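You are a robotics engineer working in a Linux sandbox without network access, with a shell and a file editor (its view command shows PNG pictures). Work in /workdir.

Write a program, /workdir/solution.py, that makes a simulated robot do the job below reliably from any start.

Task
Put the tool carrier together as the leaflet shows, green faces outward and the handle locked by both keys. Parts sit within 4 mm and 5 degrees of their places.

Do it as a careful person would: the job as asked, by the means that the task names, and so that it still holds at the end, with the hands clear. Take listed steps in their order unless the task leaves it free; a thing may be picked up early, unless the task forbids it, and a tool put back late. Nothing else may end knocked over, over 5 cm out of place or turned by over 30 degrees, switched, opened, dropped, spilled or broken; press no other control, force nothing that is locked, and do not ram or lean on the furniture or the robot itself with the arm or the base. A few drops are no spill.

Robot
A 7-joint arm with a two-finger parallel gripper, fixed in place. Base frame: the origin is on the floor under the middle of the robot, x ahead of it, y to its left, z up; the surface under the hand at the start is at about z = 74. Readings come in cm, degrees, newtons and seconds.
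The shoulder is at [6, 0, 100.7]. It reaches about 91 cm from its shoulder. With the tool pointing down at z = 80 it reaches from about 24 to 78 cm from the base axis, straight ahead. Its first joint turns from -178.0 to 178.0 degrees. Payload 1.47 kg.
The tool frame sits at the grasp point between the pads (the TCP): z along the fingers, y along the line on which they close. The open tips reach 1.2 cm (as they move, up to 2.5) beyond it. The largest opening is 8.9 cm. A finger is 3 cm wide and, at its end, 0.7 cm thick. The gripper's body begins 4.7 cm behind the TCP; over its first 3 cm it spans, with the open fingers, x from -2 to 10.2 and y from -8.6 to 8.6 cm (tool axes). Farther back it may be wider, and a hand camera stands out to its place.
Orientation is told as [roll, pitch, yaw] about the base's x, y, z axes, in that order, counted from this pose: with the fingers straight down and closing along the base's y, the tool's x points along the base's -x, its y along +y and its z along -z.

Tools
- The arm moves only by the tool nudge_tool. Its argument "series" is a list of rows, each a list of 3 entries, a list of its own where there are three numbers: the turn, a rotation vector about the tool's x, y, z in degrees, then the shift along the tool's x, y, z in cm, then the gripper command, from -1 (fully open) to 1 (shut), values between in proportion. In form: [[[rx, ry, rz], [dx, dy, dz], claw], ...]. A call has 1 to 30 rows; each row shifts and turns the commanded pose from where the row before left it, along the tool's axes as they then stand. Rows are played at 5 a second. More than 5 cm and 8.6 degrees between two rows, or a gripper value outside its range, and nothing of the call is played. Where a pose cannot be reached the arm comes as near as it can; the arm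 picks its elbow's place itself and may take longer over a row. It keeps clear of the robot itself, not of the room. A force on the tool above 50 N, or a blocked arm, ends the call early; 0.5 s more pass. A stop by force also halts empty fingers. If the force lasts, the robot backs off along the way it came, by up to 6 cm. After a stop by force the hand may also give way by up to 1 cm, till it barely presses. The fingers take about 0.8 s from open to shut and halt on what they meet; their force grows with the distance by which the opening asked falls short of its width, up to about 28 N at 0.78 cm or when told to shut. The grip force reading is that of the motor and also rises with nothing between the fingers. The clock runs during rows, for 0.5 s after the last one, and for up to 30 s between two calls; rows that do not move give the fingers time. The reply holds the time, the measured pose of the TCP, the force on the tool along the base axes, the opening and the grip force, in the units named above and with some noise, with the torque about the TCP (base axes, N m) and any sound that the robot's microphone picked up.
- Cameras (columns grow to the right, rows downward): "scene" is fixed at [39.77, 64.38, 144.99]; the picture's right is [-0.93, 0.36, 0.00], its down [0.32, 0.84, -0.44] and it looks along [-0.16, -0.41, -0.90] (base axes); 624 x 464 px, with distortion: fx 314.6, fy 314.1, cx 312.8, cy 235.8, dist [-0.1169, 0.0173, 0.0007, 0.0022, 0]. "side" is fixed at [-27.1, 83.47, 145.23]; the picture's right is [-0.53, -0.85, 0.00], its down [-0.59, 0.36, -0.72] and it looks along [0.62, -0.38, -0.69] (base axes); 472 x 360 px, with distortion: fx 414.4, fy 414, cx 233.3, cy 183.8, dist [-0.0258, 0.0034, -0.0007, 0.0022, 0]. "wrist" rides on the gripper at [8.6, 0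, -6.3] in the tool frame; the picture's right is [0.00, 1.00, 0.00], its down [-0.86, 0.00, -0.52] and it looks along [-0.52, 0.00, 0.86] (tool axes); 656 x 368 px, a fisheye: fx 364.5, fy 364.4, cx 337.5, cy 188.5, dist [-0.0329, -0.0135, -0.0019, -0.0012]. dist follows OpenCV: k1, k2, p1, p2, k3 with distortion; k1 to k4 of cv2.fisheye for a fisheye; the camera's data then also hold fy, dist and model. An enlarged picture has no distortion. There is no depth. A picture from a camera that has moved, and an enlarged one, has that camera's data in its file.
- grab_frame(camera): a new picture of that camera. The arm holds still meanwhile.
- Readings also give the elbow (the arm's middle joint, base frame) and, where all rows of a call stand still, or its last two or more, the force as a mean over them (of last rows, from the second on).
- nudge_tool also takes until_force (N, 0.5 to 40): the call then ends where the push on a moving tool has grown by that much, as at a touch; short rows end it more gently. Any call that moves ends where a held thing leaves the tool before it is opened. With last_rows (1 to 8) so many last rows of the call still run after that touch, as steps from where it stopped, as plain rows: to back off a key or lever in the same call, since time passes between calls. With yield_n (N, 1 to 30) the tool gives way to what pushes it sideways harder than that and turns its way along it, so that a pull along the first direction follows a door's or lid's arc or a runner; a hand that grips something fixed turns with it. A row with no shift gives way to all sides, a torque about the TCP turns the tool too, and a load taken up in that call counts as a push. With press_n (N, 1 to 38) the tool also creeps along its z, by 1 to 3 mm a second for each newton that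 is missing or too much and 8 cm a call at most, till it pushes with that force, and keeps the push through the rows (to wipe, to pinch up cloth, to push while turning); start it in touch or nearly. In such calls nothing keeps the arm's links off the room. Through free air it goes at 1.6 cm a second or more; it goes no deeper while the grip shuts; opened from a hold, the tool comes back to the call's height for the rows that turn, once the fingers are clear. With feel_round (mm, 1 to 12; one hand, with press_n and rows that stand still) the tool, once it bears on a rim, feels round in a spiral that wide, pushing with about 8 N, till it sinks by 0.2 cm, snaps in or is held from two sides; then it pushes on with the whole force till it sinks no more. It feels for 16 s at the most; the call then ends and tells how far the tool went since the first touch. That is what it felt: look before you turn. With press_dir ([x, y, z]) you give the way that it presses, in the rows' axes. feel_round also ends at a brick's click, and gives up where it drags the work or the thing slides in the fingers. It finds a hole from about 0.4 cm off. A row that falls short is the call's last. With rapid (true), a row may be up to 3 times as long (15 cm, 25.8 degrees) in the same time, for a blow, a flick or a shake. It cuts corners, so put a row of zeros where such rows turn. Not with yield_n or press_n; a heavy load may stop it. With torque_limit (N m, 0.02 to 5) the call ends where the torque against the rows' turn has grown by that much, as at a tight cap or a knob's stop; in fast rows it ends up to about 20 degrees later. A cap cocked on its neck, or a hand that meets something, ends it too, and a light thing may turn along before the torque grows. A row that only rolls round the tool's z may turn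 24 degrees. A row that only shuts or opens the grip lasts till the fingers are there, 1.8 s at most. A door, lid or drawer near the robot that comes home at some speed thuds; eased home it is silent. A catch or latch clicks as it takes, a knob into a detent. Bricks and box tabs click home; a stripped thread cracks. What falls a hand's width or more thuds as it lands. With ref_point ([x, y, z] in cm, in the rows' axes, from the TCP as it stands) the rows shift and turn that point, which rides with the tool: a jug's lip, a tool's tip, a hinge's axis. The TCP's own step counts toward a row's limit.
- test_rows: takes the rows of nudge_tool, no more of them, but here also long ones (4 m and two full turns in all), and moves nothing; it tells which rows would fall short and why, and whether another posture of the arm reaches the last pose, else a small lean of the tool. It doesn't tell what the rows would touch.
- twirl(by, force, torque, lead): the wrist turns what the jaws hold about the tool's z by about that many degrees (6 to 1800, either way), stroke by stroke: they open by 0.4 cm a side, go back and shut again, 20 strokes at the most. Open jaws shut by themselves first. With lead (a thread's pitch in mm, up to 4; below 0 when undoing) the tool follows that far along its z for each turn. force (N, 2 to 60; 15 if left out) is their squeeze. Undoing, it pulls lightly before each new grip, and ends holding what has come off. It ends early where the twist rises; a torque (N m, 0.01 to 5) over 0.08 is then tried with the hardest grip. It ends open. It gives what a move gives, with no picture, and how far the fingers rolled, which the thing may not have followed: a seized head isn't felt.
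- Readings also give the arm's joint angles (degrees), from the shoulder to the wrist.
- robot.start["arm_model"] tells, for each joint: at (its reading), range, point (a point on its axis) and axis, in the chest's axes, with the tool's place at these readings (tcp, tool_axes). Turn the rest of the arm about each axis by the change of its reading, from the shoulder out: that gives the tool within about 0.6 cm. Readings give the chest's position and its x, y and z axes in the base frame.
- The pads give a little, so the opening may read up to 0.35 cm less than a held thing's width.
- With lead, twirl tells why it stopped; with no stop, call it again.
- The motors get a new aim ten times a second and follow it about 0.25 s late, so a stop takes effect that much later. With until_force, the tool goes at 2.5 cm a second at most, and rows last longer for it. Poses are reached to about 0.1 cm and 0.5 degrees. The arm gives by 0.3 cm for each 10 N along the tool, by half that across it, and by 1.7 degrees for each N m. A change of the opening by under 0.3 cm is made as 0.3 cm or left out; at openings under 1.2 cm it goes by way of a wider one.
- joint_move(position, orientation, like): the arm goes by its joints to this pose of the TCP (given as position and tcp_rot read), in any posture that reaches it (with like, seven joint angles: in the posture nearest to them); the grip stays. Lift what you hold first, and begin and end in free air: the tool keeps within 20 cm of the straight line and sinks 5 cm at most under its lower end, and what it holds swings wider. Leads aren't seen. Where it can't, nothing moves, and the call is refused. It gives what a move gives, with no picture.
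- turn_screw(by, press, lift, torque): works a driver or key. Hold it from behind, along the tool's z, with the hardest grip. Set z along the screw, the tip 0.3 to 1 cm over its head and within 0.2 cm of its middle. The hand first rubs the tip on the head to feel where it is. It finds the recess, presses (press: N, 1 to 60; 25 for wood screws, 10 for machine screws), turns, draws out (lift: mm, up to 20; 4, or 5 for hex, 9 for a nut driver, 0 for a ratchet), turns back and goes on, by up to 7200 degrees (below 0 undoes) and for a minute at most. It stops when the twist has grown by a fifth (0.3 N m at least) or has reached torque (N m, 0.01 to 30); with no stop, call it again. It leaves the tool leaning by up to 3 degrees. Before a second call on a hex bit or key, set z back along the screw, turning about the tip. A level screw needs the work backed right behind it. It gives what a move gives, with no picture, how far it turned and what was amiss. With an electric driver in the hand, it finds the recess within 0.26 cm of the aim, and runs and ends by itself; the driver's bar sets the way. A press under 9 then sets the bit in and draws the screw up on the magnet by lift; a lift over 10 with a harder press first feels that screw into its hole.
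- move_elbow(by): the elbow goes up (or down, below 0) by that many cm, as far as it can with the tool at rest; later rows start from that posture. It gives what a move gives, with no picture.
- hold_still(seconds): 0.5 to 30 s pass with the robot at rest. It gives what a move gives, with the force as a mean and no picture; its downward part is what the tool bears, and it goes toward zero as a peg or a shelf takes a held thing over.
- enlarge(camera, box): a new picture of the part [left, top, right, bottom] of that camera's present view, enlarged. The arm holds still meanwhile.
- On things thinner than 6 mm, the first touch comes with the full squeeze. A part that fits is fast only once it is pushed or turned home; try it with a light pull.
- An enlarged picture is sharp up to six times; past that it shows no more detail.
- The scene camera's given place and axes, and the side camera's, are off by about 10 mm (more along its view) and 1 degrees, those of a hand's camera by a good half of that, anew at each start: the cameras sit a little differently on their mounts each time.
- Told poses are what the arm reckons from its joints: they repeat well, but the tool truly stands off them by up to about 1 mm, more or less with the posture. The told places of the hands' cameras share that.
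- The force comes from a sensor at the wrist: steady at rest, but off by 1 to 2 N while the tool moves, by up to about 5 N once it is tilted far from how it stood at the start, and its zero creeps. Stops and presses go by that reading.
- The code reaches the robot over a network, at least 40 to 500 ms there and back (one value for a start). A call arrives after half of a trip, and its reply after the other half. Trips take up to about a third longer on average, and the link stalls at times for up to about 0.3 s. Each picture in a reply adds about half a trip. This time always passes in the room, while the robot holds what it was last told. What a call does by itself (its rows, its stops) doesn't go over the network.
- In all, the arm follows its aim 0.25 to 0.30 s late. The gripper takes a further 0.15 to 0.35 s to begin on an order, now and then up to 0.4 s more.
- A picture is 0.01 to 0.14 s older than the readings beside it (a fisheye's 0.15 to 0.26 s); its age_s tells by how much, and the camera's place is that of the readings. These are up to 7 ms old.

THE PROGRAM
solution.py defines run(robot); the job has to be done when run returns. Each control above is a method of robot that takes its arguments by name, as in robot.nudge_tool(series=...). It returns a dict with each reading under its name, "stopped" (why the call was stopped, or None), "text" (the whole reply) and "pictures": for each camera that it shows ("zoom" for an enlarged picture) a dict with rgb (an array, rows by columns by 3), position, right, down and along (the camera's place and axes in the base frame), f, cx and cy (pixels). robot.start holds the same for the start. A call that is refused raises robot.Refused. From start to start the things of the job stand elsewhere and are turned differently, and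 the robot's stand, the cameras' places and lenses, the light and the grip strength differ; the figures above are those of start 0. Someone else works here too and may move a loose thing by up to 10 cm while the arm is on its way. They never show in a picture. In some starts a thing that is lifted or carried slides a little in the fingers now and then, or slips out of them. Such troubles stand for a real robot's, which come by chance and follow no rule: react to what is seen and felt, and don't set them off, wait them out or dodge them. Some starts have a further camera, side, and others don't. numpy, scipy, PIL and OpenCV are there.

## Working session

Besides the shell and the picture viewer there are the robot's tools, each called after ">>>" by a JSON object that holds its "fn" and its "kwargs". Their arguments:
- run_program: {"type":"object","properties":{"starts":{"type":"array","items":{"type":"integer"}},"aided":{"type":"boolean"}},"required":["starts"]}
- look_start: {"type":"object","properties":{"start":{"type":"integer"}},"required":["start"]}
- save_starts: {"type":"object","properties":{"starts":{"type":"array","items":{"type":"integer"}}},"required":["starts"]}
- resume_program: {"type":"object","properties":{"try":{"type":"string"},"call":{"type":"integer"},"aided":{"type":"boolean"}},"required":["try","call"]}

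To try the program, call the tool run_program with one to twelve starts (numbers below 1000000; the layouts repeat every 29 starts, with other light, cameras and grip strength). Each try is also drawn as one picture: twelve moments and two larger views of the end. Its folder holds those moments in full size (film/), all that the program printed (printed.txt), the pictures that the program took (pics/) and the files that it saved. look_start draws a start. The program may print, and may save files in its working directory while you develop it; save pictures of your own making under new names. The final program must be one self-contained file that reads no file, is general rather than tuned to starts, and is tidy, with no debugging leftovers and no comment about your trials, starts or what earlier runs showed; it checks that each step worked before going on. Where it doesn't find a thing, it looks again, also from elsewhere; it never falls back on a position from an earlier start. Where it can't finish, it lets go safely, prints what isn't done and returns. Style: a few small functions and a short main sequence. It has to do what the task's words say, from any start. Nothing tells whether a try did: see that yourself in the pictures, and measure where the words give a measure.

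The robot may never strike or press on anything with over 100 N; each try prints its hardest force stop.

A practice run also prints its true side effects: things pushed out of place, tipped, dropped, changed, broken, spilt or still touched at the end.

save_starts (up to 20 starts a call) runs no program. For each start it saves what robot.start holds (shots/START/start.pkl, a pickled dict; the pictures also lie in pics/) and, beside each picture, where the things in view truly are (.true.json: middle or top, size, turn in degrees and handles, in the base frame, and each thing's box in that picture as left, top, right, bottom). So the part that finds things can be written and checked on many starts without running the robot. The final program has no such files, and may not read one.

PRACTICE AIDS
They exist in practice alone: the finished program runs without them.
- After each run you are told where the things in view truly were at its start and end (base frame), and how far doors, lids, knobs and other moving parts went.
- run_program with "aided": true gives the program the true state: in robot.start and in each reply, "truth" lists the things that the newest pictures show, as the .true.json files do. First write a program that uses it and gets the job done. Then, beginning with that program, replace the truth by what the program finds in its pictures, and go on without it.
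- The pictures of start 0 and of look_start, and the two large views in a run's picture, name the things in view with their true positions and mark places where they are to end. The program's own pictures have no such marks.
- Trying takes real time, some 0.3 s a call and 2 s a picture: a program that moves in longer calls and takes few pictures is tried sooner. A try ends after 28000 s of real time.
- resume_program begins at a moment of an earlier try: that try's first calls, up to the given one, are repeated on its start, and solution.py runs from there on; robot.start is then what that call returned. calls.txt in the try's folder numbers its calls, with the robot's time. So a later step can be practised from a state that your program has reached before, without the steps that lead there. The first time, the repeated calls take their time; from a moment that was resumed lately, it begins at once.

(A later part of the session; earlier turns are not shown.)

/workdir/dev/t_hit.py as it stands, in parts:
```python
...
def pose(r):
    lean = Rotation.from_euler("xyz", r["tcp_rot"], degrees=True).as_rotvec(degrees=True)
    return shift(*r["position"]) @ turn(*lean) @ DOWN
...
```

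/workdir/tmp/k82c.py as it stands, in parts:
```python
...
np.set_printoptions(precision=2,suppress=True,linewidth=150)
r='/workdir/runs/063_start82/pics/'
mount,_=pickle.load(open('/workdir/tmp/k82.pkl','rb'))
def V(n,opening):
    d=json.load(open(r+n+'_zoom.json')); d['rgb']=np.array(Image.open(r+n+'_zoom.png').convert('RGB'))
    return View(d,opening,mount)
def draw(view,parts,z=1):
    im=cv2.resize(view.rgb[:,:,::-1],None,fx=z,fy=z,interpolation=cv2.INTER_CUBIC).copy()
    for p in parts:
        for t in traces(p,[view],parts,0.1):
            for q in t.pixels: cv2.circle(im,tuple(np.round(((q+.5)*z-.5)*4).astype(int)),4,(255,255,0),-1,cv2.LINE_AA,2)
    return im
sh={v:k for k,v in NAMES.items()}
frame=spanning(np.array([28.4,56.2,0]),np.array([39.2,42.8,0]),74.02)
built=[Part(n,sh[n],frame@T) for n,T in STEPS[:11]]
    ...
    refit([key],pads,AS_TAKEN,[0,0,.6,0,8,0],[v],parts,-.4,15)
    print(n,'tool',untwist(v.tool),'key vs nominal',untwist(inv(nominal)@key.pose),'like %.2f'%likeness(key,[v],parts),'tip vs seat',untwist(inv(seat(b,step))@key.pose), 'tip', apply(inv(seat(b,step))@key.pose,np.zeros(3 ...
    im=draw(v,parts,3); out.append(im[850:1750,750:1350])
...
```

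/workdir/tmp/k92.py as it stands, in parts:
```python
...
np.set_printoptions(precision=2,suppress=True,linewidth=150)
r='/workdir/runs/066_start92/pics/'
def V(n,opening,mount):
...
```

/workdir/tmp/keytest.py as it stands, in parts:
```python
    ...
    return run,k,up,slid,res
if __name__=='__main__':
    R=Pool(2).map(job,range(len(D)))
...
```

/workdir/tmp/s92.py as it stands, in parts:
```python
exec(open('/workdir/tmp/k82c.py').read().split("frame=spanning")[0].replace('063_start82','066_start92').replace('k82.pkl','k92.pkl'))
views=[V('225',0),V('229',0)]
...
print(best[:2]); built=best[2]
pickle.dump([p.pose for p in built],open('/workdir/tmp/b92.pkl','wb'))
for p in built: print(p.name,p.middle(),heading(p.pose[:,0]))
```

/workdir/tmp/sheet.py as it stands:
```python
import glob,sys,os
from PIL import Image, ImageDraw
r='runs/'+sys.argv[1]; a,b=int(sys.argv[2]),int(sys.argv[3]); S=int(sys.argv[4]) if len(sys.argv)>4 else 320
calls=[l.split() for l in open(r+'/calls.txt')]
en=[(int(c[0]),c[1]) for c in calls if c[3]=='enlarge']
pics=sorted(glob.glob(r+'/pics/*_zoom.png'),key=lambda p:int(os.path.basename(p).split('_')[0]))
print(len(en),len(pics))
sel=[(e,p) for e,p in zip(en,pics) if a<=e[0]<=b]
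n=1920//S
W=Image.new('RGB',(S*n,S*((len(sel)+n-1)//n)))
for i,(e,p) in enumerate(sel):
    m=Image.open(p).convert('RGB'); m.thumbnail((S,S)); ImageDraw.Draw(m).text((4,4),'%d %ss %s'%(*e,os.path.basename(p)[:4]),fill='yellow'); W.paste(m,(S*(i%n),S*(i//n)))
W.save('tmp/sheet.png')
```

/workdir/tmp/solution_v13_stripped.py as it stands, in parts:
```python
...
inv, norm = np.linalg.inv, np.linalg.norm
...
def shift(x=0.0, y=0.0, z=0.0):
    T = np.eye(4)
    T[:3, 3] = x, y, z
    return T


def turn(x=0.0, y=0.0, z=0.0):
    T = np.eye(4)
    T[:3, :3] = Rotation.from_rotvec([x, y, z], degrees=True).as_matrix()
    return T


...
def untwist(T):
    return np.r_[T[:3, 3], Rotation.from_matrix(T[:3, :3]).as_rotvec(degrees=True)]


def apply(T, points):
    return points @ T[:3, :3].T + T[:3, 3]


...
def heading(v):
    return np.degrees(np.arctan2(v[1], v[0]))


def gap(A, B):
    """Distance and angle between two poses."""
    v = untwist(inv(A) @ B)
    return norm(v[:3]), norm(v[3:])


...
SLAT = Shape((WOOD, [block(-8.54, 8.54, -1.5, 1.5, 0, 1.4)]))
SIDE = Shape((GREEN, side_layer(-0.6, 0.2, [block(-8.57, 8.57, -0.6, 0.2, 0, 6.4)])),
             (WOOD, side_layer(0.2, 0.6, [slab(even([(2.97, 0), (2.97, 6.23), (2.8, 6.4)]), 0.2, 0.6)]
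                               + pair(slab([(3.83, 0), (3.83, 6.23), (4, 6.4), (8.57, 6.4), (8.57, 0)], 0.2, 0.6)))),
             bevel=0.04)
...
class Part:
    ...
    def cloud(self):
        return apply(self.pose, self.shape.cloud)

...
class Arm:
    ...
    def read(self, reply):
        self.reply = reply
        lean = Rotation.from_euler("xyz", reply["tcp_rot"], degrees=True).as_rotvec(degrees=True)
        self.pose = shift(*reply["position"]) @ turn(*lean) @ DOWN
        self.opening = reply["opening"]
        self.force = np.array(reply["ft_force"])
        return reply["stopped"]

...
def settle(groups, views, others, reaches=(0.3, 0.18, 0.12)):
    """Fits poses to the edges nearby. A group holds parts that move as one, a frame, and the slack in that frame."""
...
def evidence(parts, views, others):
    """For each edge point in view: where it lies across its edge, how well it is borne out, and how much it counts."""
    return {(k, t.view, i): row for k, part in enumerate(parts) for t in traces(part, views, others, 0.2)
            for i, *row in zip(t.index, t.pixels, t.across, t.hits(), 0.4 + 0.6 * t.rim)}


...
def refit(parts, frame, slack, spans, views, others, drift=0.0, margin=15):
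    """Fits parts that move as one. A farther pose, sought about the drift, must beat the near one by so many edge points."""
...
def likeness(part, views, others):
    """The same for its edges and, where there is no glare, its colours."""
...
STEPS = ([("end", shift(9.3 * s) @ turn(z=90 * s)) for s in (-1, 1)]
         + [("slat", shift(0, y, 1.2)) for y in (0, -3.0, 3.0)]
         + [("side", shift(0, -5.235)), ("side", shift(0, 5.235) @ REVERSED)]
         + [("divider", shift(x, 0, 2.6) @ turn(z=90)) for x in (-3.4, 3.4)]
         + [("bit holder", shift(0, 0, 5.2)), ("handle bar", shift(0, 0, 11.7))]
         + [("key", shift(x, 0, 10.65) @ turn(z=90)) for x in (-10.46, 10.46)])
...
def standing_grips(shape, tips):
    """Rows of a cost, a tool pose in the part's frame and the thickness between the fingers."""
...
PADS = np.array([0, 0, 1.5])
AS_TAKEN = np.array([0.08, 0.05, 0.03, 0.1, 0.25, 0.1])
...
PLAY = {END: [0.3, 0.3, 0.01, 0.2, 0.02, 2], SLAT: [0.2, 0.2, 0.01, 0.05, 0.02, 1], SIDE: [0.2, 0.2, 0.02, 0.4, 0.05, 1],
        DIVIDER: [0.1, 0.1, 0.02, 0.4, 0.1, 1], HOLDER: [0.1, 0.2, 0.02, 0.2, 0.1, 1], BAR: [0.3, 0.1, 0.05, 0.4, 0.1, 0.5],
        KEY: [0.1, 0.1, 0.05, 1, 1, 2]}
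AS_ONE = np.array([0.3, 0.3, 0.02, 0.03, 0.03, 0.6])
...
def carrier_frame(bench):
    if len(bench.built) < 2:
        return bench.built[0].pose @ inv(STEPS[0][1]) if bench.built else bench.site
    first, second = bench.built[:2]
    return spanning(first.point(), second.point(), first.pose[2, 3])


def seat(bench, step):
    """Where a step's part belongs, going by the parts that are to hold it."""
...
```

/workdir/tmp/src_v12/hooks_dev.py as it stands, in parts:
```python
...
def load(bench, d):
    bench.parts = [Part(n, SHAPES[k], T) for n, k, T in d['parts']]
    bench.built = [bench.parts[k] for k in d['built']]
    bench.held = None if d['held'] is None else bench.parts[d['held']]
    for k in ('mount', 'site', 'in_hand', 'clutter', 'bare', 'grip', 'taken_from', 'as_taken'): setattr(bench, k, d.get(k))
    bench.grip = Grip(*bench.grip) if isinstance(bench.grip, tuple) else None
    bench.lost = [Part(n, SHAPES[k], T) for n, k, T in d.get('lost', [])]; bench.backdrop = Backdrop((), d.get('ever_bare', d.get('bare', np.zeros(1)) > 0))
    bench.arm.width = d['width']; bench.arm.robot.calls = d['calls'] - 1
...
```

```bash
cd /workdir && cat > tmp/s92b.py <<'EOF'
exec(open('/workdir/tmp/k82c.py').read().split("frame=spanning")[0].replace('063_start82','066_start92').replace('k82.pkl','k92.pkl'))
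P=pickle.load(open('/workdir/tmp/b92.pkl','rb'))
built=[Part(n,sh[n],T) for (n,_),T in zip(STEPS,P)]
class B: pass
b=B(); b.built=built
def fitall(names,op=0):
    views=[V(n,op) for n in names]
    refit(built,carrier_frame(b),AS_ONE,[1,1,0,0,0,3],views,built)
    for _ in range(2): settle([([p],p.pose,PLAY[p.shape]) for p in built],views,built)
    f=carrier_frame(b); print(names)
    for k,p in enumerate(built): print('  ',p.name,untwist(inv(f@STEPS[k][1])@p.pose) , 'like %.2f'%likeness(p,views,built), 'edge', (np.ptp(apply(inv(f),p.cloud())[:,1]), apply(inv(f),p.cloud())[:,1].max(),apply(inv(f),p.cloud())[:,1].min()) if p.shape is SLAT else '')
    return views
fitall(['225','229'])
built.append(Part('side',SIDE,seat(b,5))); fitall(['257','259'],2.4); v2=fitall(['267','269'])
views=[V(n,0) for n in ('313','316','318','320','322')]
res=[]
for z in np.arange(0,3.3,.4):
  for pitch in (-6,-3,0,3,6):
    s=Part('side',SIDE,seat(b,6)@shift(z=z)@turn(y=pitch)); ps=built+[s]
    settle([([s],s.pose,[.2,.2,.3,1,2,1])],views,ps)
    res.append((likeness(s,views,ps),untwist(inv(seat(b,6))@s.pose),s))
res.sort(key=lambda r:-r[0])
for q in res[:4]: print(q[:2])
s=res[0][2]; ps=built+[s]
for _ in range(2): settle([([p],p.pose,[.2,.2,.2,1,1,1]) for p in ps],views,ps)
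f=carrier_frame(b)
for k,p in enumerate(ps): print('  ',p.name,untwist(inv(f@STEPS[k][1])@p.pose) , 'like %.2f'%likeness(p,views,ps))
ims=[draw(v,ps,2)[280:1040,280:1040] for v in views[:4]]+[draw(v,built,2)[280:1040,280:1040] for v in v2]
cv2.imwrite('/workdir/tmp/s92b.png',np.vstack([np.hstack(ims[:3]),np.hstack(ims[3:])]))
for n in ('276','284','290','293'): print(n,untwist(inv(seat(b,6))@V(n,1.2).tool), V(n,1.2).tool[:3,3])
EOF
time python3 tmp/s92b.py
```

```text
['225', '229']
   end [ 0.    0.01  0.   -0.04 -0.01 -0.15] like 0.85 edge 
   end [ 0.    0.01  0.   -0.12  0.01 -0.17] like 0.85 edge 
   slat [ 0.14 -0.05  0.   -0.01 -0.01  0.1 ] like 0.72 edge (np.float64(3.029474132189989), np.float64(1.4661867404850497), np.float64(-1.5632873917049395))
   slat [ 0.11  0.04  0.   -0.01 -0.01  0.07] like 0.75 edge (np.float64(3.021281339785837), np.float64(-1.4464469068783004), np.float64(-4.467728246664137))
   slat [ 0.15  0.09  0.   -0.01 -0.01  0.27] like 0.75 edge (np.float64(3.081693790684703), np.float64(4.633339239843579), np.float64(1.551645449158876))
['257', '259']
   end [ 0.   -0.02  0.   -0.09 -0.02 -1.12] like 0.82 edge 
   end [-0.   -0.02  0.   -0.14  0.02 -1.27] like 0.87 edge 
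   slat [ 0.13 -0.05 -0.   -0.02 -0.01  0.28] like 0.78 edge (np.float64(3.0826879304943944), np.float64(1.4945008659379084), np.float64(-1.588187064556486))
   slat [ 0.06  0.08  0.   -0.02 -0.01 -0.9 ] like 0.72 edge (np.float64(3.2676835786756726), np.float64(-1.2846932942624676), np.float64(-4.55237687293814))
   slat [ 0.17  0.08  0.   -0.02 -0.01  0.54] like 0.83 edge (np.float64(3.1626862568062393), np.float64(4.659545770639632), np.float64(1.4968595138333924))
   side [-0.11 -0.03 -0.01 -0.21  0.    0.03] like 0.92 edge 
['267', '269']
   end [ 0.   -0.02  0.   -0.01 -0.03 -1.03] like 0.83 edge 
   end [ 0.   -0.02  0.   -0.12  0.03 -1.64] like 0.86 edge 
   slat [ 0.12 -0.04 -0.   -0.03 -0.01 -0.05] like 0.76 edge (np.float64(3.014688374983045), np.float64(1.4720174228417378), np.float64(-1.5426709521413073))
   slat [ 0.04 -0.06  0.   -0.03 -0.01 -0.06] like 0.74 edge (np.float64(3.0190284085727654), np.float64(-1.552054700277047), np.float64(-4.5710831088498125))
   slat [ 0.19 -0.14 -0.   -0.03 -0.01  0.04] like 0.73 edge (np.float64(3.0132516344095137), np.float64(4.3659491942996596), np.float64(1.3526975598901458))
   side [-0.13 -0.02 -0.   -0.22 -0.    0.02] like 0.89 edge 
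(np.float64(0.8962780011324543), array([ 0.15, -0.1 ,  0.78,  0.08, -2.65,  0.43]))
(np.float64(0.8958231784729254), array([ 0.14, -0.09,  0.77,  0.15, -2.49,  0.4 ]))
(np.float64(0.8946733837008313), array([ 0.14, -0.11,  0.79, -0.04, -2.52,  0.4 ]))
(np.float64(0.8946061188019813), array([ 0.16, -0.18,  0.8 , -0.74, -2.92,  0.48]))
   end [-0.    0.01  0.   -0.62 -0.37 -0.01] like 0.84
   end [ 0.    0.01 -0.01  1.44  0.22 -0.39] like 0.83
   slat [ 0.15 -0.17  0.08 -0.11 -0.12 -0.09] like 0.89
   slat [ 0.12 -0.12 -0.   -0.02 -0.76 -0.34] like 0.72
   slat [ 0.16 -0.15  0.13  0.33 -0.28 -0.15] like 0.82
   side [-0.01  0.07  0.08  0.33  0.32 -0.13] like 0.93
   side [ 0.01 -0.04  0.76 -0.34 -2.7  -0.19] like 0.90
276 [-28.61 -43.47   9.56 169.75 -48.68  14.88] [ 7.38 51.51 83.59]
284 [  5.02   0.06  15.   179.19  -0.33  15.95] [44.54 10.94 89.03]
290 [   4.3     0.01   16.28 -178.34    1.11  -22.49] [44.62 11.66 90.31]
293 [   5.59   -0.04   12.39 -179.76    0.73   -6.49] [44.34 10.39 86.42]
real	0m8.657s
user	0m9.660s
sys	0m0.452s
```

View /workdir/tmp/s92b.png

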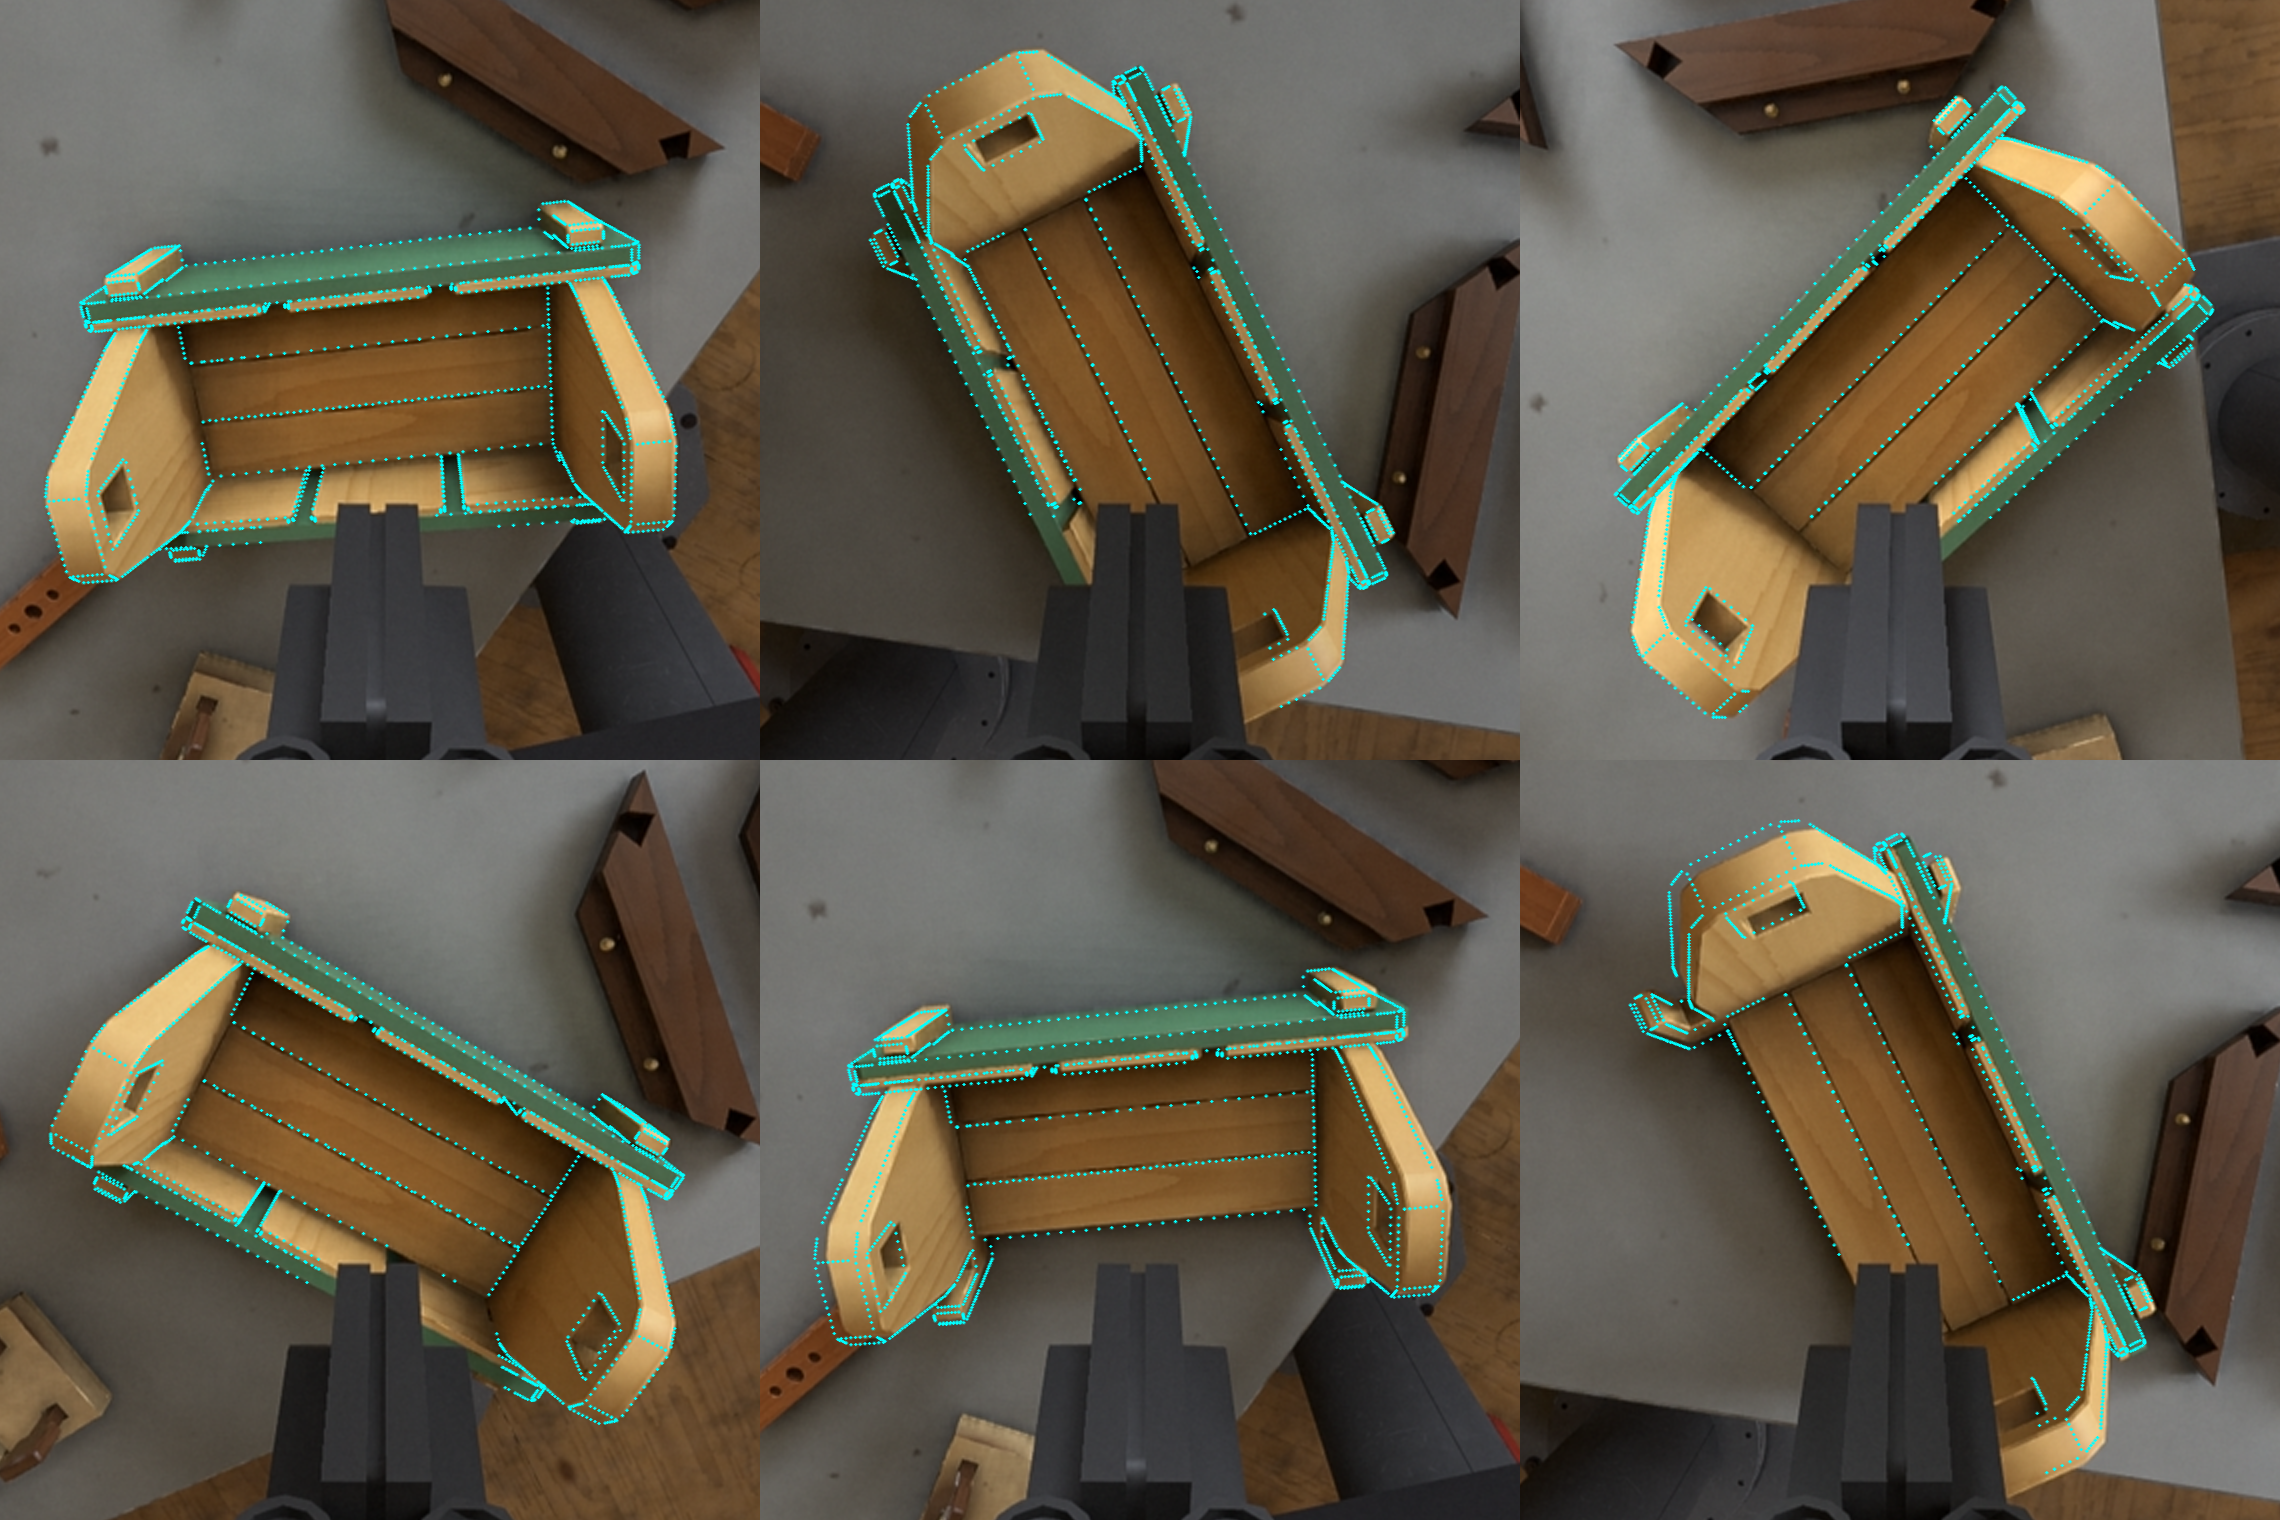

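```bash
cd /workdir && cat > tmp/s92c.py <<'EOF'
exec(open('/workdir/tmp/s92b.py').read().split("views=[V(n,0) for n in ('313'")[0].replace("print(","(lambda *a:0)("))
G=[(c,T) for c,T,w in standing_grips(SIDE,None)]
v0=V('284',1.2); st=seat(b,6)
want=inv(shift(z=9)@st)@v0.tool
g=min((T for c,T in G),key=lambda T:np.dot(gap(T,want),[1,.2])); print('grip',untwist(g),gap(g,want))
ims=[]
if __name__=='__main__':
  for n in ('284','290','293'):
    v=V(n,1.2); nominal=v.tool@inv(g); pads=shift(*apply(v.tool,PADS))@turn(z=heading(v.tool[:,1])-90)
    rel=lambda s:untwist(inv(pads)@s.pose@inv(nominal)@pads)[[0,2,4]]
    for m in (15,2):
        s=Part('side',SIDE,nominal); refit([s],pads,AS_TAKEN,[.5,0,1.5,0,8,0],[v],built+[s],-1.3,m); print(n,'old',m,rel(s),'%.2f'%likeness(s,[v],built+[s]))
    res=[]
    for z in np.arange(0,-3,-.3):
        for p in range(-9,10,3):
            s=Part('side',SIDE,pads@shift(z=z)@turn(y=p)@inv(pads)@nominal); ps=built+[s]
            settle([([s],pads,np.array([.1,.05,.3,.1,2,.1]))],[v],ps)
            e=evidence([s],[v],ps); h,c=np.sum([r[2:] for r in e.values()],0)
            res.append((round(likeness(s,[v],ps),3),round(h),round(c),rel(s),s))
    res.sort(key=lambda r:-r[0])
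    for q in res[:8]: print('    ',q[:4])
    ims.append(draw(v,built+[res[0][4]],2)[200:1312,350:1000])
  cv2.imwrite('/workdir/tmp/s92c.png',np.hstack(ims))
EOF
time python3 tmp/s92c.py; python3 tmp/sheet.py 066_start92 328 480
```

```text
grip [  5.06  -0.     5.91 179.32  -0.    15.69] (np.float64(0.12065409724588286), np.float64(0.4213322894420024))
284 old 15 [ 0.03 -0.    0.  ] 0.47
284 old 2 [ 0.03 -0.    0.  ] 0.47
     (np.float64(0.889), 344, 357, array([-0.1 , -1.87,  0.08]))
     (np.float64(0.888), 344, 358, array([-0.12, -1.82, -0.06]))
     (np.float64(0.888), 344, 358, array([-0.12, -1.82, -0.14]))
     (np.float64(0.888), 344, 358, array([-0.12, -1.83, -0.14]))
     (np.float64(0.888), 344, 358, array([-0.12, -1.83, -0.14]))
     (np.float64(0.886), 344, 358, array([-0.12, -1.82, -0.05]))
     (np.float64(0.884), 343, 358, array([-0.12, -1.83, -0.04]))
     (np.float64(0.883), 342, 358, array([-0.11, -1.84, -0.02]))
290 old 15 [-0.29 -1.83  1.46] 0.83
290 old 2 [-0.29 -1.83  1.46] 0.83
     (np.float64(0.85), 300, 323, array([ 0.03, -0.81, -9.35]))
     (np.float64(0.848), 299, 323, array([ 0.04, -0.82, -9.24]))
     (np.float64(0.847), 298, 322, array([ 0.06, -0.86, -9.08]))
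     (np.float64(0.846), 298, 323, array([ 0.04, -0.84, -9.17]))
     (np.float64(0.831), 293, 323, array([ 0.02, -0.8 , -9.28]))
     (np.float64(0.816), 300, 338, array([-0.  , -0.8 , -6.87]))
     (np.float64(0.815), 300, 338, array([ 0.  , -0.82, -6.97]))
     (np.float64(0.814), 299, 338, array([-0.  , -0.81, -7.  ]))
293 old 15 [-0.33 -1.4  -8.22] 0.75
293 old 2 [-0.33 -1.4  -8.22] 0.75
     (np.float64(0.874), 338, 357, array([ 0.02, -1.75,  1.43]))
     (np.float64(0.873), 338, 357, array([ 0.03, -1.83,  1.38]))
     (np.float64(0.873), 338, 357, array([ 0.03, -1.83,  1.53]))
     (np.float64(0.873), 336, 355, array([ 0.03, -1.84,  1.39]))
     (np.float64(0.872), 336, 355, array([ 0.03, -1.83,  1.38]))
     (np.float64(0.838), 293, 320, array([ 0.15, -0.77, -9.26]))
     (np.float64(0.837), 293, 320, array([ 0.15, -0.77, -9.31]))
     (np.float64(0.837), 293, 320, array([ 0.16, -0.78, -9.38]))
312 312
real	0m11.184s
user	0m13.022s
sys	0m0.427s
```

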